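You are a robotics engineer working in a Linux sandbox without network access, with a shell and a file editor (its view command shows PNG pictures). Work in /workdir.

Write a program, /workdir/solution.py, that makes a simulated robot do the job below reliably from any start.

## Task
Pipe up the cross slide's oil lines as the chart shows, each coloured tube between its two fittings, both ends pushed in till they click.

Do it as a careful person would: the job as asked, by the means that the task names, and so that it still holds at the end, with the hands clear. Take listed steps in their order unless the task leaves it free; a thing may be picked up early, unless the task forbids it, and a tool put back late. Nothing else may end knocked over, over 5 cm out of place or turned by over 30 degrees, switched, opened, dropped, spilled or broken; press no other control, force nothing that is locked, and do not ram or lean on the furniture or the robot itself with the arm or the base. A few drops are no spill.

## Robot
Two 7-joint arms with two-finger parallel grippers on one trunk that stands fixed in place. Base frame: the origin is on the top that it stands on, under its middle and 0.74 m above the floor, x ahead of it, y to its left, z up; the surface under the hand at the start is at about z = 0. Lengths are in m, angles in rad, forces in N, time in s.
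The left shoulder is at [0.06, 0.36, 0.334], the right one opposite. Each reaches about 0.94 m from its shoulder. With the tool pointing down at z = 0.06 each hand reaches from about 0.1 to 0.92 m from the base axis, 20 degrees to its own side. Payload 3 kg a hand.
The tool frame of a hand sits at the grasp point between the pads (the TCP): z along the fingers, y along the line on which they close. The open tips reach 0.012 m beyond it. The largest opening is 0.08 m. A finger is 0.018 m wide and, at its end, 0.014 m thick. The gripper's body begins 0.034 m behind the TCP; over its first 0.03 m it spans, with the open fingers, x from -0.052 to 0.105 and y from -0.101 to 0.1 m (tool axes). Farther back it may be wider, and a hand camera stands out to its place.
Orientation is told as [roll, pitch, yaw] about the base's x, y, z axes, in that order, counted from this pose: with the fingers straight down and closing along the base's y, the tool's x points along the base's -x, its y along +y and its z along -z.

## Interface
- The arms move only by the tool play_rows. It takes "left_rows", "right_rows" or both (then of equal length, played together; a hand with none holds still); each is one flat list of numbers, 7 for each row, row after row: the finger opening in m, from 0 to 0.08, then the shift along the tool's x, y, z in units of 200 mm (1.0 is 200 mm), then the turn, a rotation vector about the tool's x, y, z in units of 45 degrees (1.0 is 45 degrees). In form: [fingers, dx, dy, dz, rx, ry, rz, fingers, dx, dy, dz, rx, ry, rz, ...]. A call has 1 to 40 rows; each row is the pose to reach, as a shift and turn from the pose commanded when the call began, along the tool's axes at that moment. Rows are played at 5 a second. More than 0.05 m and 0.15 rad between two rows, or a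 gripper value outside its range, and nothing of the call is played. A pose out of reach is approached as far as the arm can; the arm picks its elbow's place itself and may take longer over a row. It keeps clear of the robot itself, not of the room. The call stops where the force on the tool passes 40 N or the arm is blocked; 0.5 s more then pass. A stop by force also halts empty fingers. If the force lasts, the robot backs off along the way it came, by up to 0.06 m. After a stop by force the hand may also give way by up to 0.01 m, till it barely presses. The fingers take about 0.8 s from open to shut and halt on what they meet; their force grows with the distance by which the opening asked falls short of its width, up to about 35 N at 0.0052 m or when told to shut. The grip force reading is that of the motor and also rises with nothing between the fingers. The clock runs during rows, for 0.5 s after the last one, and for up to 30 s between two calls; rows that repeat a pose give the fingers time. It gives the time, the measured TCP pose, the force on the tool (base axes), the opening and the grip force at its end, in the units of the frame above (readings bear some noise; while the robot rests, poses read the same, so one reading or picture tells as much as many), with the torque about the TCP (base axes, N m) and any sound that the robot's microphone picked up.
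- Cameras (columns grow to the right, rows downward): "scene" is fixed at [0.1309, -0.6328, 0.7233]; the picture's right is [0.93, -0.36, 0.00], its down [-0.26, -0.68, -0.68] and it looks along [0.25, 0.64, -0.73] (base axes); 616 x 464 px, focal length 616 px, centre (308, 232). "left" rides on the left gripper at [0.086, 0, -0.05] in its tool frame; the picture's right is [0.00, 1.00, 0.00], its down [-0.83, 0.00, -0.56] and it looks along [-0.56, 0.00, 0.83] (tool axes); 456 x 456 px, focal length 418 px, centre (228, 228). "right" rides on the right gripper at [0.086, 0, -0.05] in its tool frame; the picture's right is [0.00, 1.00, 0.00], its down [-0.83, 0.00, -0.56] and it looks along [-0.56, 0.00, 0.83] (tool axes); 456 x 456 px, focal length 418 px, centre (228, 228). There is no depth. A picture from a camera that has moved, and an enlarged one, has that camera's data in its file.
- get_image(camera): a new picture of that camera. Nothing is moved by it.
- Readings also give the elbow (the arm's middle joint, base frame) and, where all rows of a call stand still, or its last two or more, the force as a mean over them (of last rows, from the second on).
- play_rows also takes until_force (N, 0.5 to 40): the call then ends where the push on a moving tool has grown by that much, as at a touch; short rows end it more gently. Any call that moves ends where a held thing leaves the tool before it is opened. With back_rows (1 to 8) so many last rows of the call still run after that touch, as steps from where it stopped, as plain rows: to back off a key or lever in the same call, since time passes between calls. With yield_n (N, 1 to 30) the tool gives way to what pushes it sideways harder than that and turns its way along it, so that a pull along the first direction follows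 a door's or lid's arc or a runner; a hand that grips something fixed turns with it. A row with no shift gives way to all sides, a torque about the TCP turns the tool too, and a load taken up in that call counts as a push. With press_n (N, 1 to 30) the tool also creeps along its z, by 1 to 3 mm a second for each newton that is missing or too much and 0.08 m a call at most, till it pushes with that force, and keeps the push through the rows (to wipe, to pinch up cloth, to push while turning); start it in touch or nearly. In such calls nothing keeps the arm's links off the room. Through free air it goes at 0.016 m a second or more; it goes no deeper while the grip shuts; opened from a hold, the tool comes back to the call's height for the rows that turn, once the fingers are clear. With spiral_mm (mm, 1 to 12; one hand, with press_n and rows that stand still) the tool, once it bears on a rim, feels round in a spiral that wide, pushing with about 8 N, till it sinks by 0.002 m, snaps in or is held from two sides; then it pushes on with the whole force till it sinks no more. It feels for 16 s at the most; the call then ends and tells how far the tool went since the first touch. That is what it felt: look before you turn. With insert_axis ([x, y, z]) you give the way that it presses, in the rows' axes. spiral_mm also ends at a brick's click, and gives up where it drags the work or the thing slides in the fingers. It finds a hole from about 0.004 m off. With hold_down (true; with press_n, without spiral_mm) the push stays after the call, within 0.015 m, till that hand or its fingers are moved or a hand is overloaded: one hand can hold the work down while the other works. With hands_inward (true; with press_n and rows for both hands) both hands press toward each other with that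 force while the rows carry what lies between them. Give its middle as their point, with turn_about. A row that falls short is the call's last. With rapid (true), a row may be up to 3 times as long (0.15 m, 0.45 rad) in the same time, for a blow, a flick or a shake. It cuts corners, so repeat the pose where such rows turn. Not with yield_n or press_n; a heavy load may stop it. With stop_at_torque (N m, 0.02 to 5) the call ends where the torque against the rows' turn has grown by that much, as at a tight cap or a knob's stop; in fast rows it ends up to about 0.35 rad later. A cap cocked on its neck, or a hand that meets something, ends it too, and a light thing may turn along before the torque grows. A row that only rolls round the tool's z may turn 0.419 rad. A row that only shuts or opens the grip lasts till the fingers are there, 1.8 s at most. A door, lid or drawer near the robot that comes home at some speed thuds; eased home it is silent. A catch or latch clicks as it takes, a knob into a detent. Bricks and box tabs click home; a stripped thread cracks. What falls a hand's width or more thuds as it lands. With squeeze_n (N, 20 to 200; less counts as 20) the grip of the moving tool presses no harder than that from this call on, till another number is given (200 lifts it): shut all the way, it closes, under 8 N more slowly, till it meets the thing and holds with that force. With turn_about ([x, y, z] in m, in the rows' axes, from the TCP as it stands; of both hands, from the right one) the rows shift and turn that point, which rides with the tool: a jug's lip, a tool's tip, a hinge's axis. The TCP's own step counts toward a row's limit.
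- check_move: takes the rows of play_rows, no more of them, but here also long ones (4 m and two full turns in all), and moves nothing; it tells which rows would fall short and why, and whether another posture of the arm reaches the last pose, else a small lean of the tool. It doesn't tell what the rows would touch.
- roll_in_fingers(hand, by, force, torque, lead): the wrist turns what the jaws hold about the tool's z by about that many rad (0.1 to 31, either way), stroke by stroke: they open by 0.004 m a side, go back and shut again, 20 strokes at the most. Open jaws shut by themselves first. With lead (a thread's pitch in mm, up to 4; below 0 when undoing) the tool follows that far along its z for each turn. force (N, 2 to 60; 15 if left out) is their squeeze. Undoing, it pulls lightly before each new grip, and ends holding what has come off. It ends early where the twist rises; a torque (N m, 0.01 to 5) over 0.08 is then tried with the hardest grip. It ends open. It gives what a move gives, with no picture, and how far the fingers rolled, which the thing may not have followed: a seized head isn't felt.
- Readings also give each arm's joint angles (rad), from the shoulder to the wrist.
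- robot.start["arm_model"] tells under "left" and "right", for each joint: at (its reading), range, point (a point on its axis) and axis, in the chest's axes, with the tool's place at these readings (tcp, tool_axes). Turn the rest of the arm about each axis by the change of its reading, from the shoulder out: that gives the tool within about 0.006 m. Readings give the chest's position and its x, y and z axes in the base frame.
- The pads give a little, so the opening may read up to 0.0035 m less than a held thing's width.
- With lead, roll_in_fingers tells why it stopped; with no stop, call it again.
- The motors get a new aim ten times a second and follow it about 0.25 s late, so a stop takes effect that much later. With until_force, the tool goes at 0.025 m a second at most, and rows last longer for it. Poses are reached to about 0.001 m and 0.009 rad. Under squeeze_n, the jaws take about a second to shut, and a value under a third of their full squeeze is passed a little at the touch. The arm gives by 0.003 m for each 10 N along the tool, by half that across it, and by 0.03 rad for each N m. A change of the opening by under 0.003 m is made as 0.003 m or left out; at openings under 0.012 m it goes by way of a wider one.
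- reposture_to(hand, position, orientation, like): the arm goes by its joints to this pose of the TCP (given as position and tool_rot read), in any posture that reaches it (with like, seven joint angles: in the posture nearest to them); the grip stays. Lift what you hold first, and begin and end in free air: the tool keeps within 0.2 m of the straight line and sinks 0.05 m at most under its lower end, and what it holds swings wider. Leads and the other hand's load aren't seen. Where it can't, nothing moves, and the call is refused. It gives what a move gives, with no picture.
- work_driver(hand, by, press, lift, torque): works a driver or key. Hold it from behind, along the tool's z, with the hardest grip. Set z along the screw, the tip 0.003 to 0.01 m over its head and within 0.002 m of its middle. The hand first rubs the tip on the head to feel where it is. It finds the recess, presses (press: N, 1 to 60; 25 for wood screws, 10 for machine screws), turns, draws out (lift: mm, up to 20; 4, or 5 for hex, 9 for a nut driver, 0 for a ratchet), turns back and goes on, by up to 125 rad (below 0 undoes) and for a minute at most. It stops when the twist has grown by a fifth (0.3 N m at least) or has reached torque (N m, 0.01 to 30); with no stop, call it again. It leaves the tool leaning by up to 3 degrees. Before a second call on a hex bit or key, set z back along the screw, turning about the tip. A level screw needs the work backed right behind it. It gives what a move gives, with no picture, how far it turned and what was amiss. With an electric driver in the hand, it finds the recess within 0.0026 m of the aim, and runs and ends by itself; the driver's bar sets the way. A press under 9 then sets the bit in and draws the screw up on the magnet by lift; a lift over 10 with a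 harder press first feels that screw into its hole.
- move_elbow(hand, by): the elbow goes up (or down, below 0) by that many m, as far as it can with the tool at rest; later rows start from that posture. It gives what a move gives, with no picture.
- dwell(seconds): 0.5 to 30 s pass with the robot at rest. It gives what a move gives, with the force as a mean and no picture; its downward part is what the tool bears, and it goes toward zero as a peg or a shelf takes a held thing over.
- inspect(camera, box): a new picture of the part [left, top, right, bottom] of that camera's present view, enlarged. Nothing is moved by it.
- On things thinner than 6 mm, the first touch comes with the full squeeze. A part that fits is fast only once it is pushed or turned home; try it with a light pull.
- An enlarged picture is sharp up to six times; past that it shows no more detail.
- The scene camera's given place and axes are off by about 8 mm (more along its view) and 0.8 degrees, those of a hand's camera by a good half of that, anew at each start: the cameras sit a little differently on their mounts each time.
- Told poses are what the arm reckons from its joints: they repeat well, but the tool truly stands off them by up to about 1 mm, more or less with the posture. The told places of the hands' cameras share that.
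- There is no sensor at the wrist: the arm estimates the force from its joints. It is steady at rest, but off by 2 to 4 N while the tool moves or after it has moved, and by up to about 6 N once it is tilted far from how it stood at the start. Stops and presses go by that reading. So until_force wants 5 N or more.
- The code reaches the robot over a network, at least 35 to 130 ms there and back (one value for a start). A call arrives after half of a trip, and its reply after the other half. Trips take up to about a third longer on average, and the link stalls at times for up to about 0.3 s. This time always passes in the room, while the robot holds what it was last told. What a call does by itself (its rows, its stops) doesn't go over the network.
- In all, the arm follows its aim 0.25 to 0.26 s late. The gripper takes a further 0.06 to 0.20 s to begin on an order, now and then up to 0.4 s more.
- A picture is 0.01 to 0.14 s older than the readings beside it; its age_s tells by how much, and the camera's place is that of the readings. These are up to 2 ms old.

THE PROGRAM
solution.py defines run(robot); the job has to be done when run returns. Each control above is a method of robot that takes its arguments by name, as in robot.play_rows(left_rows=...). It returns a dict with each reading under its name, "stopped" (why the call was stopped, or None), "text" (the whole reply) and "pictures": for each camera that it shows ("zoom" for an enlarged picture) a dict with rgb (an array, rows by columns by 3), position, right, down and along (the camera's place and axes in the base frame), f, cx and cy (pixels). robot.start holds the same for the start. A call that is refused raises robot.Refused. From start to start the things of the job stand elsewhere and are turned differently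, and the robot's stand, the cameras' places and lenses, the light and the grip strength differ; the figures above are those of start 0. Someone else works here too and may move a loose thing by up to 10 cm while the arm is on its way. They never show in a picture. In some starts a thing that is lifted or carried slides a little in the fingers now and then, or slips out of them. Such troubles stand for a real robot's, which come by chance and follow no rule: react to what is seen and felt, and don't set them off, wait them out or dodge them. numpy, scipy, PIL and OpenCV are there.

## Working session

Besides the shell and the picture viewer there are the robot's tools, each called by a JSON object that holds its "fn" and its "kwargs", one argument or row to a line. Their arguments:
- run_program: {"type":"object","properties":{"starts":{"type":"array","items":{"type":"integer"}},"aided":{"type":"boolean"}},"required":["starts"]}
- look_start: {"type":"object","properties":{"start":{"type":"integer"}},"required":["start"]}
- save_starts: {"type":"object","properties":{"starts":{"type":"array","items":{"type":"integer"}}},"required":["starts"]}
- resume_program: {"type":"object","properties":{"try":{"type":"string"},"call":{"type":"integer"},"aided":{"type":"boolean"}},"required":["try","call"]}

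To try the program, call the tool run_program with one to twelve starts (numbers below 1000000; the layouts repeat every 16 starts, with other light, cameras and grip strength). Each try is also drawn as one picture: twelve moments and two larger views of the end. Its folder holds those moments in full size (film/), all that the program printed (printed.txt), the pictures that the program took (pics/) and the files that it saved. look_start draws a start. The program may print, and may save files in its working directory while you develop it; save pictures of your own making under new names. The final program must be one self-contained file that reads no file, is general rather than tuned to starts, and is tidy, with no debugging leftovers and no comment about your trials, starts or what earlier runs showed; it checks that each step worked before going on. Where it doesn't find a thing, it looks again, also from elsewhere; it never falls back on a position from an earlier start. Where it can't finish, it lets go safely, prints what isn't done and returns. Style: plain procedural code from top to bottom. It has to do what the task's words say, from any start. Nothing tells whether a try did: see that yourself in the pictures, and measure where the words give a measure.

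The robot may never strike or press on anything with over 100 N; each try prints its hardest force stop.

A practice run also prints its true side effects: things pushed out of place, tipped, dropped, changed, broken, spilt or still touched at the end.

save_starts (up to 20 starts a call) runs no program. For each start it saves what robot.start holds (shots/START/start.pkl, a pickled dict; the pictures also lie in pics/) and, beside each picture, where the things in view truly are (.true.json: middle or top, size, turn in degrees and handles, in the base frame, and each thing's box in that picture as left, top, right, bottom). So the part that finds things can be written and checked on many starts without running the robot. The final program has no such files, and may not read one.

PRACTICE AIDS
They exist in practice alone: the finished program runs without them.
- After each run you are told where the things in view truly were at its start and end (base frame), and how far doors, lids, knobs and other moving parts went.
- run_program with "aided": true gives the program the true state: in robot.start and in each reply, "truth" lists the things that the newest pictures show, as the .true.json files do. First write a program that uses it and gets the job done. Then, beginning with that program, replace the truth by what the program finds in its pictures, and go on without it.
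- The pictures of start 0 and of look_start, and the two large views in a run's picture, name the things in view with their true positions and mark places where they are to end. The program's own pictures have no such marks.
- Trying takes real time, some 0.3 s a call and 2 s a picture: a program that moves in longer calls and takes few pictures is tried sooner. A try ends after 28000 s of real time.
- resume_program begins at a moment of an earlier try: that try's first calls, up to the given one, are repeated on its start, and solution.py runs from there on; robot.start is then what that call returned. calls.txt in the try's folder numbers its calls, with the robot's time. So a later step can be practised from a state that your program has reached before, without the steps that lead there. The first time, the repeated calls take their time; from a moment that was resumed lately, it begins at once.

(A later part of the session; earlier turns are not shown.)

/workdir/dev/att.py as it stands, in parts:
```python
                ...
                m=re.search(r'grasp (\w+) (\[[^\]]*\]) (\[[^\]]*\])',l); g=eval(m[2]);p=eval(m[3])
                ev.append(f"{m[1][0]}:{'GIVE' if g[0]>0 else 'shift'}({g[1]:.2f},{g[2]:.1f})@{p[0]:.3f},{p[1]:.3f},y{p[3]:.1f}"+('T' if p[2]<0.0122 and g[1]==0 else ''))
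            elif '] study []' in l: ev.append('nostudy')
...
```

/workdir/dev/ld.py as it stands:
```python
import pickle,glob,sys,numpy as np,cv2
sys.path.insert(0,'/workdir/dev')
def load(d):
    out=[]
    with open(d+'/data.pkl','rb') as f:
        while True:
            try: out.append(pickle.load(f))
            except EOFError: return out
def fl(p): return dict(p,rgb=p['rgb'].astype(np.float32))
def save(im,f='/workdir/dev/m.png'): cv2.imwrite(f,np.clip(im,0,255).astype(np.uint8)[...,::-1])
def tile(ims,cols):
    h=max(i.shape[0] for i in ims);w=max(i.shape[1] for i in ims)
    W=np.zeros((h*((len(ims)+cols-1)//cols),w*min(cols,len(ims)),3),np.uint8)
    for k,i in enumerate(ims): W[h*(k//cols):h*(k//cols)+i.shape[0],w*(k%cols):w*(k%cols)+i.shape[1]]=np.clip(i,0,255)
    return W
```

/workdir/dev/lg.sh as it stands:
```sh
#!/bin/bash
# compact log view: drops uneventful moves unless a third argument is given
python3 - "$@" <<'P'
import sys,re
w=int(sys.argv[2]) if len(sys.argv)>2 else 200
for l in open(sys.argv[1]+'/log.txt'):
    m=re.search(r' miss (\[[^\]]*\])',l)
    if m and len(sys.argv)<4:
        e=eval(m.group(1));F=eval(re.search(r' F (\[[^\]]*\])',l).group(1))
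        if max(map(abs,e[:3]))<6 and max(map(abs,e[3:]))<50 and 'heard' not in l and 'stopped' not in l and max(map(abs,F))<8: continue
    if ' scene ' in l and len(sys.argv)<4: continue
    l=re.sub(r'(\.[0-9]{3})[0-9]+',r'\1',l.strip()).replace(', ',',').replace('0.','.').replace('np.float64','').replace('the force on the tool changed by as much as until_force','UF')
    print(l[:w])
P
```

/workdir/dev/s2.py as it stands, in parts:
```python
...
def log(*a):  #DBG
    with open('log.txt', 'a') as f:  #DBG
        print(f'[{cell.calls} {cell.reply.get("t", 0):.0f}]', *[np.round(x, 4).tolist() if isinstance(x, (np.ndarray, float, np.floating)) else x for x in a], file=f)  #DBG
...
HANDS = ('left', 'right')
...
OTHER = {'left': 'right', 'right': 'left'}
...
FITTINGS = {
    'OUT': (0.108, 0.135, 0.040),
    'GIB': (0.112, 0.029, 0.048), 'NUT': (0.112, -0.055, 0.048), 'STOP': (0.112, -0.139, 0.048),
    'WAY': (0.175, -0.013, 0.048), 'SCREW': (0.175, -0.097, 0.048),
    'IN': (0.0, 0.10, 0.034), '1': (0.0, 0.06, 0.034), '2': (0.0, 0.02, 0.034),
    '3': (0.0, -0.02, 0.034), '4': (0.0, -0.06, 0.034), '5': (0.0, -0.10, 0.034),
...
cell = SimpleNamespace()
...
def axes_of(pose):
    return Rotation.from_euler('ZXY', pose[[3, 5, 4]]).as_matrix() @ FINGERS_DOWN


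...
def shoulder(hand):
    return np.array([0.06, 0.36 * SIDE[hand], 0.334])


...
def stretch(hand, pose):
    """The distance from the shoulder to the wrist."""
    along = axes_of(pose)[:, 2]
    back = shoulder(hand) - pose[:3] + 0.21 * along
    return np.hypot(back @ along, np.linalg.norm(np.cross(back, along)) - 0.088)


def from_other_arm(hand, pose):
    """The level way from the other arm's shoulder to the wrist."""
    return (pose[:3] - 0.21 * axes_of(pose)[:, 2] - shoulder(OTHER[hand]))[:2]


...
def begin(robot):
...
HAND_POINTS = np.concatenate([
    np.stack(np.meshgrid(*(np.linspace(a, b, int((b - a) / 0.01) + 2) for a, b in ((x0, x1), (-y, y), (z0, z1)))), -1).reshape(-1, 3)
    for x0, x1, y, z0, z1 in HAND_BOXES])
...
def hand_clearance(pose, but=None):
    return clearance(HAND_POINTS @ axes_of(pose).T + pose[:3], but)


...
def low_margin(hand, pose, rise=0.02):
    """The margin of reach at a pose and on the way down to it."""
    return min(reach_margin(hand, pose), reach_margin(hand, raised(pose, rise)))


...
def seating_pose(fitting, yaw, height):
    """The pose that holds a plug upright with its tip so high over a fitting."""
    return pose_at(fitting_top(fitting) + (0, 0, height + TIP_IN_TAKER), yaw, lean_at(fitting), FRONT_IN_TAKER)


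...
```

View /workdir/dev/m.png

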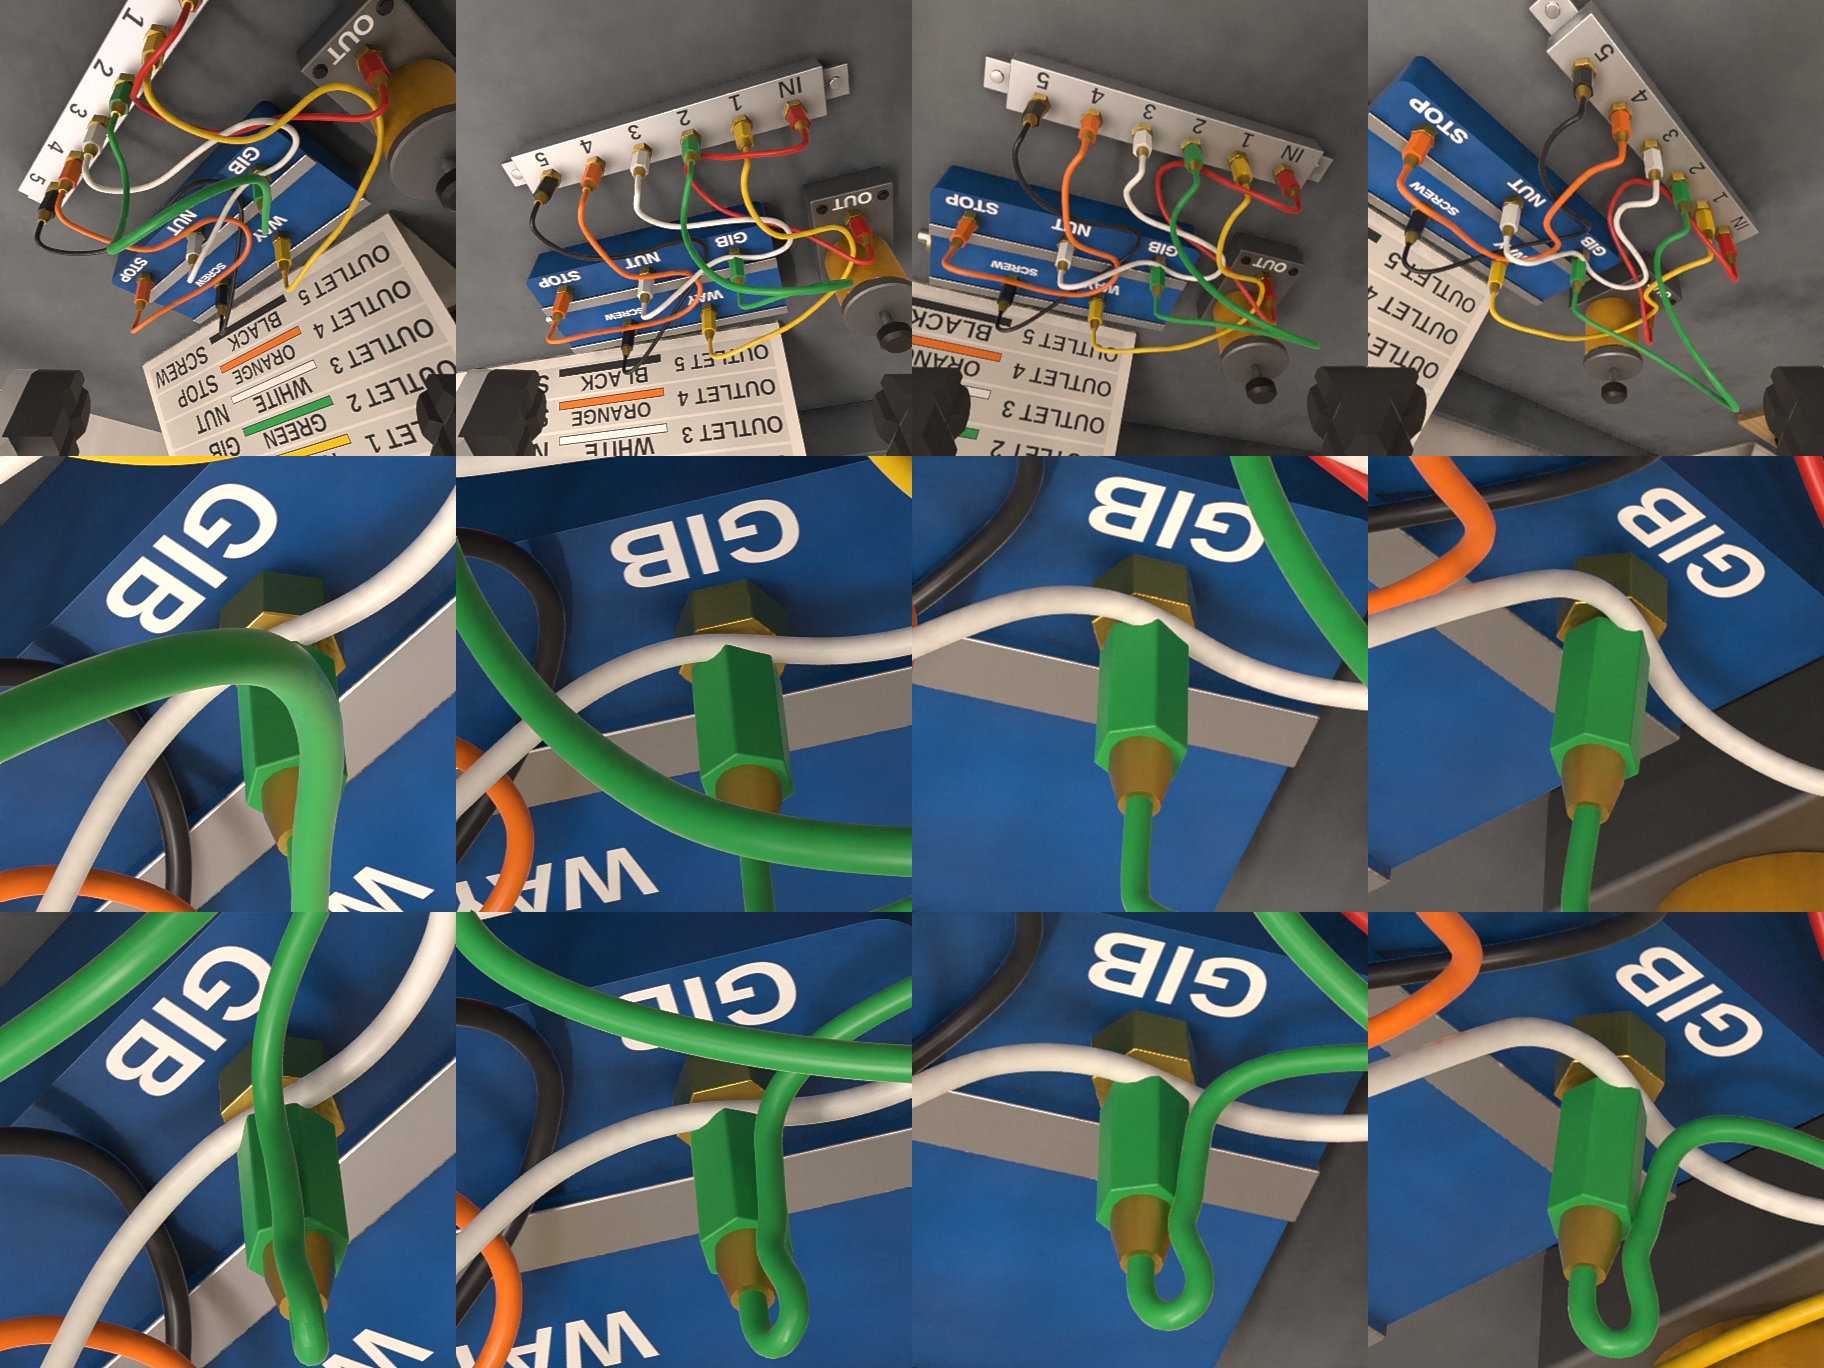

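```bash
cd /workdir; python - <<'E'
import re,glob,numpy as np
R=[]
for d in sorted(glob.glob('runs/028_*')):
    for l in open(d+'/log.txt'):
        if ' PRESS ' in l:
            m=re.search(r'\] (\[[-\d., ]*\]) ([\d.]+)$',l.strip()); p=eval(m[1]); t=float(l.split()[4])
            R.append((d[-2:],l.split()[0],l.split()[3],'snap' in l,t,p,float(m[2])))
S=[r for r in R if r[3]]
print(len(S),np.percentile([r[5][2] for r in S],[0,5,50,95,100]),np.percentile([r[5][2]-r[4] for r in S],[0,5,50,95,100]))
print([r for r in S if r[5][2]>1.6 or r[2]=='GIB' and r[0]=='44'])
print('nosnap');[print(r) for r in R if not r[3]]
E
for s in 36 39; do echo == $s; dev/lg.sh runs/028_start$s 300 all | grep -m1 -B7 -A6 "stops so far" | cut -c1-260; done
```

```text
151 [-3.1  -1.95  0.    1.8   4.9 ] [-0.6  0.3  1.8  2.8  4. ]
[('32', '[179', 'SCREW', True, -0.9, [0.5, 1.4, 1.9], 0.011), ('36', '[73', '5', True, 0.0, [1.3, -0.4, 2.2], 0.0113), ('36', '[354', 'OUT', True, 2.4, [-0.5, -1.2, 2.7], 0.0113), ('38', '[123', 'IN', True, -0.5, [0.9, 0.2, 2.5], 0.011), ('38', '[558', '3', True, 2.2, [-0.1, -0.0, 2.8], 0.011), ('38', '[594', 'NUT', True, 1.2, [0.5, 0.1, 1.7], 0.011), ('40', '[152', 'SCREW', True, 3.2, [0.7, -0.8, 4.9], 0.0126), ('41', '[551', 'NUT', True, -0.9, [1.4, -0.3, 1.8], 0.011), ('41', '[616', 'GIB', True, -0.5, [0.5, -0.7, 2.2], 0.0124), ('44', '[90', 'SCREW', True, 0.7, [0.5, 0.1, 1.8], 0.0126), ('44', '[512', 'GIB', True, -2.8, [0.8, -0.1, 1.2], 0.0112)]
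nosnap
('33', '[248', 'IN', False, -1.1, [-0.1, 0.6, 4.2], 0.0122)
('33', '[468', 'NUT', False, -2.3, [0.1, -1.5, 1.4], 0.0112)
('34', '[273', 'IN', False, -2.8, [0.3, 0.8, 2.9], 0.0126)
('36', '[155', '1', False, 1.5, [-3.2, 2.4, -0.3], 0.0129)
('36', '[161', '1', False, -1.4, [-1.6, 2.4, -0.4], 0.0129)
('36', '[167', '1', False, -1.6, [-2.9, 1.5, -0.5], 0.0129)
('38', '[519', 'GIB', False, -1.4, [-0.4, 0.9, 2.8], 0.011)
('38', '[588', 'NUT', False, -1.1, [0.0, 1.0, 4.3], 0.011)
('41', '[269', 'WAY', False, 2.2, [0.4, -2.8, 2.7], 0.0108)
('41', '[275', 'WAY', False, -3.7, [0.3, -3.7, -4.2], 0.0108)
('41', '[281', 'WAY', False, -3.7, [0.9, 1.7, -10.4], 0.0108)
('47', '[315', 'IN', False, 4.6, [-4.2, -2.0, 5.5], 0.0109)
('47', '[321', 'IN', False, -4.1, [1.5, 4.4, -7.7], 0.0109)
('47', '[327', 'IN', False, -3.6, [-0.4, 2.6, -10.0], 0.0109)
('47', '[503', '3', False, -1.2, [1.3, 0.1, 4.6], 0.0109)
('47', '[509', '3', False, -1.9, [0.2, 0.0, 4.8], 0.0109)
('47', '[515', '3', False, -2.2, [0.1, 0.0, 4.7], 0.0109)
== 36
[151 334] left to [.269,.061,.166,-1.0,.0] miss [0,0,-1,0,0,4] q [.25,-.3,.79,2.82,.39,.57,-.32] F [1.0,1.1,-.1] w .012
[152 336] left to [.269,.061,.073,-1.0,.0] miss [0,0,0,0,2,-4] q [.15,.16,.7,2.81,-.43,.24,.26] F [-.5,.3,2.5] w .012
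[154 338] left to [.269,.061,.062,-1.0,.0] miss [0,0,6,0,2,-4] q [.18,.18,.65,2.8,-.5,.23,.31] F [1.1,.1,2.2] w .012 stopped in row 5 (left hand): the force on the tool changed by as much as was asked; the c
[155 344] PRESS 1 1.5 ['the left : [-.003,.002,-.011]'] [-3.2,2.4,-.3] .012
[157 345] left to [.266,.064,.072,-1.001,.005] miss [0,0,0,-3,0,0] q [.16,.15,.69,2.82,-.44,.23,.27] F [.8,-1.3,.5] w .012
[158 350] left to [.269,.061,.072,-1.0,.0] miss [0,0,0,0,-7,-2] q [.18,.16,.66,2.81,-.45,.22,.28] F [-1.8,.5,.0] w .012
[160 352] left to [.269,.061,.062,-1.0,.0] miss [0,0,3,-2,5,2] q [.22,.19,.61,2.79,-.52,.23,.33] F [.9,.2,3.6] w .012 stopped in row 6 (left hand): the force on the tool changed by as much as was asked; the c
[161 356] PRESS 1 -1.4 ['the left : [-.001,.002,-.008]','stops so far: 1,the hardest at 40 N','stopped in row 5 (left hand): the force on the tool passed i'] [-1.6,2.4,-.4] .012
[163 358] left to [.268,.064,.072,-1.002,.005] miss [1,1,0,0,0,0] q [.18,.15,.67,2.81,-.44,.23,.26] F [-1.1,-.7,-1.2] w .012  ['stops so far: 1,the hardest at 40 N']
[164 365] left to [.269,.061,.072,-1.0,.0] miss [-1,-1,0,-2,5,2] q [.2,.16,.66,2.8,-.43,.24,.27] F [.5,1.1,.9] w .012  ['stops so far: 1,the hardest at 40 N']
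[166 367] left to [.269,.061,.062,-1.0,.0] miss [0,0,2,0,0,-5] q [.23,.19,.6,2.79,-.5,.22,.31] F [.1,.3,4.5] w .012 stopped in row 7 (left hand): the force on the tool changed by as much as was asked; the c ['stops so far: 1,the hardest at 40 N']
[167 371] PRESS 1 -1.6 ['the left : [-.003,.001,-.008]','stops so far: 2,the hardest at 40 N','stopped in row 5 (left hand): the force on the tool passed i'] [-2.9,1.5,-.5] .012
[169 373] left to [.266,.063,.072,-.998,-.0] miss [0,0,0,0,-2,0] q [.19,.15,.66,2.82,-.42,.22,.26] F [-.2,.1,.6] w .012  ['stops so far: 2,the hardest at 40 N']
[170 375] left to [.269,.061,.166,-1.0,.0] miss [-1,-1,1,0,0,-2] q [.23,-.31,.81,2.82,.42,.59,-.33] F [-1.0,.0,.6] w .012  ['stops so far: 2,the hardest at 40 N']
== 39
[310 665] left to [.322,.434,.360,.0,.598] miss [1,1,0,4,1,-2] q [-.17,-.48,-.02,2.44,-.11,1.76,-.17] F [2.0,1.1,1.1] w .08
[311 665] see red plug_score []
[312 668] left to [.4,.58,.38,.0,.598] miss [1,-1,0,-6,1,-4] q [-.26,-.12,-.17,2.06,-.26,1.75,-.41] F [1.0,.1,-.7] w .08
[313 673] right to [.419,.234,.200,.0,-.349] miss [1,0,-1,-3,0,-4] q [.64,.58,.52,1.71,-.78,.89,1.56] F [-.4,1.2,.6] w .026
[314 676] right to [.419,.234,.100,.0,-.349] miss [0,0,1,4,-7,2] q [.69,.75,.44,1.7,-.93,.77,1.69] F [-.2,1.1,2.5] w .026
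[315 679] right to [.419,.234,.060,.0,-.349] miss [0,1,1,4,5,2] q [.71,.83,.4,1.67,-.96,.72,1.72] F [-.5,.5,5.4] w .026
[316 680] right fingers .0 .010 2.0 [-6.8,-1.5,4.1]
[317 682] right to [.415,.236,.093,-.001,-.342] miss [4,-1,-3,2,0,4] q [.7,.77,.43,1.69,-.92,.75,1.69] F [-2.0,.6,-4.1] w .003  ['stops so far: 1,the hardest at 68 N']
[318 684] right fingers .026 .026 .0 [-.5,.5,.3]
[319 685] right to [.419,.236,.116,.0,-.344] miss [0,0,1,0,0,0] q [.68,.72,.45,1.7,-.88,.78,1.66] F [-.4,.1,.3] w .026  ['stops so far: 1,the hardest at 68 N']
[320 687] right to [.419,.236,.231,.0,-.344] miss [-1,0,0,0,0,0] q [.64,.54,.53,1.7,-.73,.92,1.52] F [-1.4,.9,.7] w .026  ['stops so far: 1,the hardest at 68 N']
[320 687] ===== red IN
[321 690] right to [.409,-.008,.360,.0,.598] miss [0,1,0,-1,-1,2] q [-.0,.15,.69,1.84,.28,1.66,.65] F [-1.2,1.3,1.1] w .08  ['stops so far: 1,the hardest at 68 N']
[322 690] see red plug_score []
```

```bash
cd /workdir; sed -i "s/{'GIVE' if g\[0\]>0 else 'shift'}/{'GIVE' if g[0]>0 else 'tube' if g[0]==0 else 'shift' if g[0]>-0.02 else 'neck'}/; s/+('T' if p\[2\]<0.0122 and g\[1\]==0 else '')//" dev/att.py; python dev/att.py runs/028_start* | cut -c1-150 | sed 's/0\././g'
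```

```text
## /028_start32
[34 54] yellow 1 r:shift(.35,.0)@.229,.250,y-.2 w012 spot[.183,.075]
[185 408] orange 4 r:shift(.70,.0)@.187,.320,y-.2 short[10,-35,116,-3,4,-3] short[-79,6,-70,206,600,-2]
[192 425] orange 4 l:shift(.70,.0)@.200,.368,y-.2 UNREACH-body
[199 438] orange 4 l:shift(.70,.0)@.188,.320,y-.2 UNREACH-body
[205 446] orange 4 r:shift(.70,.0)@.198,.369,y-.2 short[5,-46,117,1,0,-2] short[-90,-18,-69,212,598,-3]
[211 459] orange 4 l:shift(.70,.3)@.199,.368,y.1 UNREACH-body
[218 472] orange 4 r:shift(.70,.3)@.186,.320,y.1 short[8,-42,121,2,-5,0] short[-83,-3,-70,-140,593,2]
[224 485] orange 4 l:neck(.70,.7)@.221,.314,y.5 w002 spot[.386,.410]
[313 679] red OUT l:GIVE(.00,.0)@.152,-.123,y-.4 w012 w017 spot[.187,-.052] high9
[373 815] red IN w011 POP spot[.156,.116] SNAP
[404 878] red IN r:shift(.00,.3)@.179,.096,y1.6 w011 spot[.175,.086]
[421 910] red IN r:shift(.00,-.3)@.174,.092,y.7 w011 spot[.175,.086]
[438 939] red IN l:shift(.00,-.3)@.174,.091,y.5 w011 spot[.474,.431]
[521 1117] green GIB r:GIVE(.00,.0)@.353,-.162,y1.5 w011 w0 spot[.215,-.094]
## /028_start33
[167 375] red OUT l:shift(.70,.0)@.231,-.233,y-.6 w012 spot[.407,-.257]
[224 506] red IN r:GIVE(.00,.0)@.286,-.112,y1.3 w012 w012 nosnap SNAP
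[386 848] white 3 l:shift(.70,.0)@.192,.429,y.4 w012 spot[.354,.501]
[441 967] white NUT l:GIVE(.00,.0)@.411,-.212,y-4.0 w012 w011 nosnap SNAP check
## /028_start34
[34 56] yellow 1 l:shift(.70,.0)@.203,.309,y.2 w012 spot[.177,.089]
[214 456] red IN r:shift(.35,.0)@.214,.184,y.2 w011 spot[.224,.138]
[231 487] red IN r:shift(.35,.0)@.213,.154,y.4 w012 spot[.224,.138]
[248 518] red IN l:GIVE(.25,.0)@.214,.139,y.4 w012 w012 nosnap SNAP
[285 606] white 3 l:shift(.70,.3)@.214,.497,y-.3 w012 spot[.440,.599]
## /028_start35
[96 208] red OUT l:GIVE(.00,.0)@.324,-.183,y-.4 high10
[107 225] red OUT l:shift(.35,.0)@.322,-.163,y-.2 high10
[118 243] red OUT r:neck(.00,.0)@.356,-.171,y-.2 high12
[130 265] red OUT r:neck(.00,.0)@.362,-.203,y-.2 w002 spot[.494,-.381]
[181 371] red IN l:GIVE(.25,.0)@.323,.427,y-1.0 w012 w007 spot[.192,.099]
[235 486] yellow 1 l:shift(.70,.0)@.215,.266,y.0 w012 spot[.322,.491]
[383 802] green 2 r:shift(.70,.0)@.261,-.430,y.0 w012 spot[.476,-.399]
## /028_start36
[34 57] black 5 l:GIVE(.00,.0)@.256,-.172,y.4 high5 w0
[109 236] yellow 1 r:shift(.35,.0)@.194,.209,y-.2 w012 spot[.173,.030]
[128 279] yellow 1 r:GIVE(.25,.0)@.165,.026,y1.3 w011 w012 spot[.379,.286] nosnap nosnap nosnap spot[.308,.248]
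[309 694] red OUT r:shift(.70,.0)@.230,-.335,y.4 w012 spot[.381,-.431]
[390 868] orange 4 r:shift(.70,.0)@.191,.303,y.2 UNREACH-body
[398 888] orange 4 l:shift(.70,-.3)@.190,.302,y-.1 UNREACH-body
[406 904] orange 4 l:neck(.70,.0)@.213,.359,y.2 w002 spot[.397,.351]
## /028_start38
[67 145] red IN w011 POP spot[.247,.011] SNAP
[163 351] yellow WAY l:GIVE(.00,.0)@.422,.406,y-2.1 high11
[174 371] yellow WAY r:neck(.35,.0)@.398,.363,y4.2 nostudy
[179 384] yellow WAY l:neck(.00,.0)@.388,.347,y-2.1 high4 w0
[192 412] yellow WAY r:neck(.70,.0)@.403,.359,y4.4 nostudy
[198 428] yellow WAY w011 POP spot[.396,.347] SNAP
[228 490] yellow WAY l:GIVE(.00,.0)@.411,.388,y-1.9 high11
[239 510] yellow WAY r:neck(.35,.0)@.396,.341,y4.4 w002 spot[.208,-.080]
[423 907] green 2 r:shift(.70,.0)@.249,-.367,y.2 w012 spot[.464,-.397]
[476 1015] green GIB l:shift(.00,.3)@.441,.288,y-2.2 w012 spot[.265,-.143]
[493 1051] green GIB r:GIVE(.25,.0)@.251,-.157,y1.3 w012 w011 nosnap SNAP
[564 1206] white NUT r:GIVE(.00,.0)@.377,-.241,y1.0 w012 w011 nosnap SNAP check
## /028_start39
[100 221] orange 4 l:shift(.70,.0)@.209,.294,y.4 w012 spot[.359,.388]
[187 412] yellow 1 l:shift(.00,-.7)@.430,.341,y-.5 w012 spot[.596,.481]
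[301 645] red IN w010
[320 687] red IN w011 POP spot[.246,.060] SNAP
## /028_start40
[191 415] red IN l:neck(.00,-.7)@.369,-.064,y.6 w003 spot[.536,.409]
[238 516] orange 4 r:shift(.70,.0)@.184,.324,y.0 short[2,-34,114,6,1,-3] short[-96,2,-70,-66,595,-6]
[246 537] orange 4 l:shift(.70,.0)@.185,.324,y.0 UNREACH-body
[253 550] orange 4 l:neck(.70,.0)@.216,.374,y.0 w002 spot[.391,.313]
## /028_start41
[34 54] orange 4 r:shift(.35,-.3)@.225,.242,y-.1 w012 spot[.361,.357]
[156 345] black SCREW l:shift(.35,.3)@.431,-.282,y-3.8 w012 spot[.307,-.266]
[245 545] yellow WAY r:GIVE(.00,.0)@.374,-.182,y1.3 w012 w011 nosnap nosnap nosnap spot[.337,.319]
[291 662] yellow WAY THUD r:GIVE(.00,.0)@.400,.306,y2.3 w012 w011 SNAP
[322 731] red OUT l:shift(.70,.0)@.219,-.308,y-.0 w012 spot[.164,-.094]
[374 841] red IN w011 POP spot[.316,-.057] SNAP
[406 908] red IN w012 POP spot[.316,-.057] SNAP
[437 972] red IN r:GIVE(.00,.0)@.247,-.111,y1.5 w011 w0 spot[.170,.11]
[592 1294] green GIB r:GIVE(.00,.0)@.330,-.228,y1.7 w011 w012 SNAP check w011 check
## /028_start44
[96 211] yellow 1 l:shift(.70,.0)@.279,.363,y.4 w012 spot[.416,.569]
[176 383] orange 4 l:GIVE(.25,.0)@.283,.449,y-.2 high9
[283 602] red IN l:shift(.35,.0)@.210,.183,y-.2 w012 spot[.523,.483]
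[301 641] red IN l:shift(.35,.0)@.488,.435,y-2.5 w012 spot[.434,.505]
[348 750] white 3 l:shift(.70,.0)@.209,.555,y-.6 w012 spot[.427,.556]
[433 942] green 2 r:shift(.70,.0)@.213,-.314,y.4 w012 spot[.431,-.314]
[488 1062] green GIB r:GIVE(.00,.0)@.250,-.050,y.8 w012 w011 SNAP check w011 check w012 check w012 check w011 check w011 check
## /028_start45
[94 209] yellow 1 r:shift(.70,.0)@.191,.288,y.2 w012 spot[.166,.069]
[178 397] orange 4 l:shift(.70,.0)@.209,.415,y-.2 w012 spot[.380,.365]
[296 653] red IN w011 POP spot[.316,-.058] SNAP
[328 722] red IN l:shift(.35,.0)@.275,.247,y-1.3 w011 spot[.473,.382]
[350 765] red IN l:shift(.35,-.3)@.449,.344,y-2.7 w012 spot[.382,.364]
## /028_start47
[96 206] orange 4 l:shift(.70,.0)@.255,.382,y-.4 w012 spot[.284,.559]
[273 574] red IN r:shift(.35,.0)@.220,.157,y.4 w012 spot[.225,.137]
[290 605] red IN l:GIVE(.25,.0)@.212,.141,y.4 w012 w011 nosnap nosnap nosnap spot[.338,.440]
[367 795] green 2 r:GIVE(.25,.0)@.262,-.203,y1.0 high11
[378 814] green 2 r:GIVE(.25,.0)@.242,-.193,y1.0 high11
[389 833] green 2 l:neck(.00,3.1)@.285,-.163,y-2.1 w002 spot[.420,-.289]
[476 1026] white 3 l:GIVE(.00,.0)@.389,.595,y-.4 w012 w011 spot[.328,-.119] nosnap nosnap nosnap spot[.215,-.078]
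```

```bash
cd /workdir; grep -E "^31[5-7] " runs/028_start39/calls.txt; python - <<'E'
import re,glob
for d in sorted(glob.glob('runs/028_*')):
    L=open(d+'/log.txt').read().split('\n');col=None;out=[]
    rig=[l for l in L if '] rig ' in l][0]; print(d[-2:],re.search(r'rig (\[[^\]]*\])',rig)[1][:16])
    for i,l in enumerate(L):
        if '=====' in l: col=l.split()[3]
        if col=='red' and '] spot ' in l:
            nxt=next((m for m in L[i:] if 'see red plug' in m or 'nosnap' in m),'')
            lay=any(' scene hang' in m for m in L[i:i+3])
            print('   ','LAY' if lay else 'put',l.split('spot')[1].replace('0.','.').replace(', ',','),'->',nxt.split('plug_score')[-1][:60].replace('0.','.').replace(', ',','))
E
```

```text
315 678.7 s play_rows
316 679.7 s play_rows
317 681.8 s play_rows
32 [0.2688, 0.0991,
    put  [.1879,-.0522] -108 [.096,.096,.046,.03,.08,.0,.0] ->  [([.219,-.043],-156,.62,.07),([.188,-.051],-10
    LAY  [.3171,-.0092] 76 [-.044,.105,.004,.024,.25,.0,.002] ->  []
    LAY  [.1569,.116] 28 [-.007,.022,.032,.026,.25,.0,.0] ->  [([.179,.094],72,.63,.19)]
    put  [.1753,.0865] 36 [.002,.046,.022,.019,.25,.0,.0] ->  [([.174,.09],60,.67,.22)]
    put  [.1753,.0865] 36 [.002,.046,.023,.019,.25,.0,.0] ->  [([.173,.09],48,.61,.23)]
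    put  [.474,.4311] -116 [.122,.124,.109,.03,.22,.0,.0] ->  [([.467,.396],-108,.6,.09)]
33 [0.3188, 0.0503,
    put  [.4072,-.2571] 172 [.071,.074,.064,.03,.18,.0,.0] ->  [([.189,-.259],-36,.54,.33),([.397,-.248],-144
    LAY  [.3661,-.0571] 76 [.139,.101,.02,.025,.25,.0,.002] ->  [([.289,-.1],72,.47,.19)]
34 [0.3189, 0.15, -
    LAY  [.247,.1114] 44 [.013,.059,.034,.003,.25,.0,.0] ->  [([.212,.184],12,.58,.21)]
    put  [.2246,.1381] 36 [.004,.026,.021,.02,.25,.0,.0] ->  [([.212,.153],24,.56,.16)]
    put  [.2246,.1381] 36 [.004,.026,.025,.02,.25,.0,.0] ->  [([.224,.143],24,.53,.18)]
35 [0.3188, 0.0505,
    put  [.494,-.3812] 132 [.106,.115,.053,.03,.25,.0,.0] ->  [([.468,-.386],84,.68,.08),([.312,-.175],-24,
    LAY  [.3335,.417] -68 [.005,.008,.037,.059,.25,.0,.0] ->  [([.328,.418],-60,.55,.19)]
    put  [.1923,.0997] 20 [.041,.014,.046,.03,.25,.0,.0] ->  [([.214,.109],12,.67,.11)]
36 [0.2694, 0.0016,
    put  [.3812,-.4314] 148 [.062,.045,.008,.03,.18,.0,.0] ->  [([.189,-.275],0,.63,.26),([.378,-.429],96,.
    LAY  [.4215,.3823] -100 [.087,.092,.055,.04,.25,.0,.036] ->  [([.386,.324],-108,.61,.07)]
38 [0.3191, 0.0501,
    LAY  [.3663,-.0572] 76 [.139,.101,.026,.025,.25,.0,.002] ->  [([.37,-.018],96,.63,.57)]
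    LAY  [.247,.0117] 44 [.124,.079,.007,.003,.25,.0,.0] ->  [([.217,.015],36,.57,.11)]
39 [0.319, 0.0993, 
    LAY  [.3662,-.008] 76 [.173,.113,.004,.025,.25,.0,.002] ->  []
    LAY  [.2468,.0609] 44 [.105,.073,.02,.003,.25,.0,.0] ->  [([.217,.057],24,.56,.14)]
40 [0.3187, 0.05, -
    LAY  [.3661,-.0575] 76 [.139,.1,.028,.025,.25,.0,.002] ->  [([.358,-.098],72,.48,.44)]
    put  [.5362,.4098] -116 [.128,.137,.081,.03,.25,.0,.0] ->  [([.53,.4],-96,.6,.17)]
41 [0.2694, 0.0502,
    put  [.1642,-.0941] -110 [.048,.034,.063,.03,.22,-.6,.0] ->  [([.164,-.099],-132,.58,.06),([.225,-.242],-18
    LAY  [.3169,-.0573] 76 [.106,.072,.004,.025,.25,.0,.002] ->  [([.255,-.089],96,.59,.34)]
    LAY  [.3169,-.0573] 76 [.106,.072,.003,.025,.25,.0,.002] ->  []
    LAY  [.3169,-.0573] 76 [.106,.072,.003,.025,.25,.0,.002] ->  [([.248,-.097],84,.53,.26)]
    put  [.1707,.11] 54 [.03,.03,.038,.03,.22,.6,.0] ->  [([.177,.103],12,.48,.12)]
44 [0.3186, 0.1506,
    LAY  [.2472,.1116] 44 [.013,.059,.012,.002,.25,.0,.0] ->  [([.209,.183],-12,.54,.16)]
    put  [.5235,.483] -116 [.113,.115,.113,.03,.22,.0,.0] ->  [([.49,.436],-144,.57,.06)]
    put  [.4348,.5051] -92 [.127,.118,.062,.03,.22,.0,.0] ->  [([.428,.497],-120,.6,.05)]
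45 [0.269, 0.0491, 
    LAY  [.3161,-.0581] 76 [.105,.071,.028,.025,.25,.0,.002] ->  [([.244,-.096],84,.43,.25)]
    LAY  [.3161,-.0581] 76 [.105,.071,.01,.025,.25,.0,.002] ->  []
    put  [.473,.3822] -116 [.133,.13,.058,.03,.22,.0,.0] ->  [([.451,.345],-132,.57,.1)]
    put  [.3829,.3644] -92 [.048,.043,.037,.03,.18,.0,.0] ->  [([.389,.362],-108,.58,.06)]
47 [0.3195, 0.1503,
    LAY  [.2483,.1111] 44 [.013,.06,.012,.002,.25,.0,.0] ->  [([.218,.157],24,.57,.2)]
    put  [.2259,.1378] 36 [.005,.027,.022,.019,.25,.0,.0] ->  [([.221,.145],24,.53,.16)]
    put  [.3381,.4407] -94 [.02,.014,.07,.03,.18,-.6,.0] ->  [([.361,.41],0,.57,.22)]
```

```bash
cd /workdir/dev; cat > t22.py <<'E'
from ld import *
from s2 import *
import re
R=[]
for d in sorted(glob.glob('../runs/02[18]_*')):
    L=open(d+'/log.txt').read().split('=====')[1:]
    for a in L:
        m=re.search(r'\] grasp (\w+) (\[[^\]]*\]) (\[[^\]]*\])',a)
        if not m: continue
        p=np.r_[eval(m[3]),0];hand=m[1]
        head=a[m.end():].split('fingers')[0]
        bad='UNREACH' in head and 'body' in head or any(max(map(abs,eval(x)[:3]))>30 for x in re.findall(r' miss (\[[^\]]*\])',head))
        P=HAND_POINTS@axes_of(p).T+p[:3]
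        if abs(p[3])>2.8: continue
        own=np.linalg.norm(P[:,:2]-shoulder(hand)[:2],axis=1).min(); oth=np.linalg.norm(P[:,:2]-shoulder(OTHER[hand])[:2],axis=1).min()
        R.append((round(min(own,oth),3),'own' if own<oth else 'oth',bad,d[-2:],hand[0],p[:5].round(2).tolist(),round(np.linalg.norm(from_other_arm(hand,p)),3),round(stretch(hand,p),3)))
for r in sorted(R)[:42]: print(*r)
begin(SimpleNamespace(start={h+k:[0,0,0] for h in HANDS for k in ('_tool_rot','_position')}))
cell.rig=np.array([.32,.15,0,0]);cell.seated={n:1 for n in FITTINGS}
for yaw in (0,-.3,-.5,-.7,-1,.5): print(yaw,round(hand_clearance(seating_pose('OUT',yaw,-0.012),'OUT'),4),[round(low_margin(h,seating_pose('OUT',yaw,-0.01),0.04),3) for h in HANDS])
E
python t22.py | sed 's/np.float64//g'
```

```text
0.078 oth True 40 r [0.18, 0.32, 0.02, 0.0, 0.7] 0.262 0.66
0.078 own True 40 l [0.18, 0.32, 0.02, 0.0, 0.7] 0.732 0.219
0.082 oth True 32 r [0.19, 0.32, 0.02, -0.21, 0.7] 0.268 0.632
0.082 oth True 32 r [0.19, 0.32, 0.02, 0.14, 0.7] 0.261 0.675
0.083 own True 32 l [0.19, 0.32, 0.02, -0.21, 0.7] 0.702 0.225
0.083 own True t0 l [0.19, 0.32, 0.02, -0.56, 0.7] 0.657 0.224
0.084 oth True t0 r [0.19, 0.32, 0.02, -0.21, 0.7] 0.27 0.634
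0.084 own True t0 l [0.19, 0.32, 0.02, -0.21, 0.7] 0.704 0.226
0.086 oth True 32 r [0.2, 0.37, 0.02, -0.21, 0.7] 0.271 0.68
0.088 oth True t0 r [0.2, 0.37, 0.02, -0.21, 0.7] 0.273 0.682
0.088 own True 32 l [0.2, 0.37, 0.02, -0.21, 0.7] 0.751 0.229
0.088 own True 32 l [0.2, 0.37, 0.02, 0.14, 0.7] 0.796 0.23
0.089 own True t0 l [0.2, 0.37, 0.02, -0.21, 0.7] 0.754 0.229
0.09 own True 36 l [0.19, 0.3, 0.02, -0.14, 0.7] 0.695 0.23
0.09 own True t0 l [0.2, 0.37, 0.02, 0.14, 0.7] 0.799 0.232
0.096 oth True 36 r [0.19, 0.3, 0.02, 0.21, 0.7] 0.265 0.669
0.098 own False 33 l [0.19, 0.43, 0.02, 0.42, 0.7] 0.882 0.239
0.1 own False 36 l [0.21, 0.36, 0.02, 0.21, 0.7] 0.799 0.241
0.102 own False t2 l [0.2, 0.31, 0.02, 0.21, 0.7] 0.748 0.23
0.103 own False 34 l [0.2, 0.31, 0.02, 0.21, 0.7] 0.749 0.231
0.105 oth False 45 r [0.19, 0.29, 0.02, 0.21, 0.7] 0.267 0.656
0.105 own False 40 l [0.22, 0.37, 0.02, 0.0, 0.7] 0.79 0.246
0.108 own False 12 r [0.21, -0.31, 0.02, 0.42, 0.7] 0.678 0.248
0.108 own False 44 r [0.21, -0.31, 0.02, 0.42, 0.7] 0.678 0.248
0.11 own False 13 l [0.21, 0.41, 0.02, -0.21, 0.7] 0.797 0.237
0.11 own False 45 l [0.21, 0.41, 0.02, -0.21, 0.7] 0.798 0.237
0.114 oth False t0 r [0.2, 0.23, 0.02, -0.28, 0.35] 0.256 0.527
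0.115 oth False t9 l [0.22, -0.31, 0.02, 0.0, 0.7] 0.298 0.659
0.116 oth False 41 l [0.22, -0.31, 0.02, -0.0, 0.7] 0.299 0.659
0.117 oth False t0 l [0.26, -0.29, 0.02, 0.42, 0.25] 0.263 0.598
0.118 own False 39 l [0.21, 0.29, 0.02, 0.42, 0.7] 0.76 0.227
0.119 oth False 32 r [0.23, 0.25, 0.02, -0.21, 0.35] 0.27 0.565
0.119 own False t5 r [0.22, -0.3, 0.02, 0.63, 0.7] 0.644 0.256
0.12 oth False 32 l [0.23, -0.24, 0.02, 0.21, 0.25] 0.259 0.558
0.12 own False 36 r [0.23, -0.34, 0.02, 0.42, 0.7] 0.704 0.257
0.122 oth False 15 r [0.26, 0.38, 0.02, -0.42, 0.35] 0.263 0.682
0.123 oth False 33 l [0.23, -0.23, 0.02, -0.63, 0.7] 0.284 0.665
0.125 oth False 41 r [0.23, 0.24, 0.02, -0.14, 0.35] 0.269 0.562
0.125 oth False t9 r [0.22, 0.24, 0.02, -0.14, 0.35] 0.269 0.56
0.125 own False 32 l [0.22, 0.31, 0.02, 0.49, 0.7] 0.789 0.235
0.131 oth False 14 l [0.2, -0.25, 0.02, 0.0, 0.7] 0.297 0.602
0.131 own False 14 l [0.28, 0.39, 0.02, 0.21, 0.35] 0.814 0.225
0 0.0104 [(0.02), (0.048)]
-0.3 0.008 [(0.019), (0.047)]
-0.5 0.0045 [(0.021), (0.03)]
-0.7 0.0026 [(0.027), (0.01)]
-1 -0.0046 [(0.039), (-0.02)]
0.5 0.0045 [(0.035), (0.069)]
```

```bash
cd /workdir/dev; cat > t23.py <<'E'
from ld import *
L=load(sys.argv[1]); lo,hi=map(int,sys.argv[2].split('-'))
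P=[e for e in L if lo<=e['call']<=hi and 'pic' in e]
print([(e['tag'],e['call']) for e in P])
save(tile([e['pic']['rgb'] for e in P],4))
E
python t23.py ../runs/028_start39 290-338; ../dev/lg.sh ../runs/028_start39 200 all | sed -n '/^\[328/,/^\[338/p' | sed "s/\['stops so far[^]]*\]*//"
```

```text
[('hover', 293), ('look', 303), ('look', 305), ('look', 309), ('look', 311), ('look', 322), ('look', 324), ('look', 327), ('look', 329)]
[328 702] left to [.322,.434,.360,.0,.598] miss [-1,0,-1,1,1,-4] q [-.13,-.48,-.05,2.45,-.12,1.76,-.16] F [2.5,.7,.0] w .08  
[329 702] see red plug_score []
[330 705] left to [.4,.58,.38,.0,.598] miss [0,0,0,1,1,-4] q [-.23,-.12,-.2,2.06,-.26,1.76,-.4] F [3.0,-.1,.7] w .08  
[331 710] right to [.420,.230,.200,.6,-.349] miss [0,0,-1,-2,3,-2] q [.44,.57,.66,1.84,-.82,.65,.98] F [-.3,.7,.4] w .026  
[332 713] right to [.420,.230,.100,.6,-.349] miss [1,0,0,-2,3,-2] q [.55,.74,.5,1.8,-.98,.52,1.12] F [.3,1.3,1.0] w .026  
[333 716] right to [.420,.230,.060,.6,-.349] miss [0,0,0,4,2,5] q [.6,.81,.44,1.77,-1.04,.46,1.17] F [.1,1.0,2.5] w .026  
[334 717] right fingers .0 .011 37.7 [-.4,.2,3.7]
[335 720] right to [.419,.230,.091,.605,-.349] miss [0,0,0,0,-2,0] q [.57,.75,.48,1.81,-.99,.49,1.13] F [-.2,2.2,-.7] w .011  ['heard: pop','stops so far: 1,the hardest at 68 N']
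[336 724] right to [.419,.230,.451,.605,-.349] miss [0,1,0,0,-2,0] q [.36,.31,.81,1.56,-.44,1.09,.66] F [.2,1.6,-.8] w .011  
[336 724] spot [.246,.060] 44 [.105,.073,.02,.003,.25,.0,.0]
[337 728] right to [.238,.019,.336,.0,-.349] miss [-1,0,1,0,5,-5] q [.4,-.65,.79,2.57,.17,.91,1.02] F [-.7,1.6,.8] w .011  
[338 728] scene hang [] [.238,.019,.337,.000]
```

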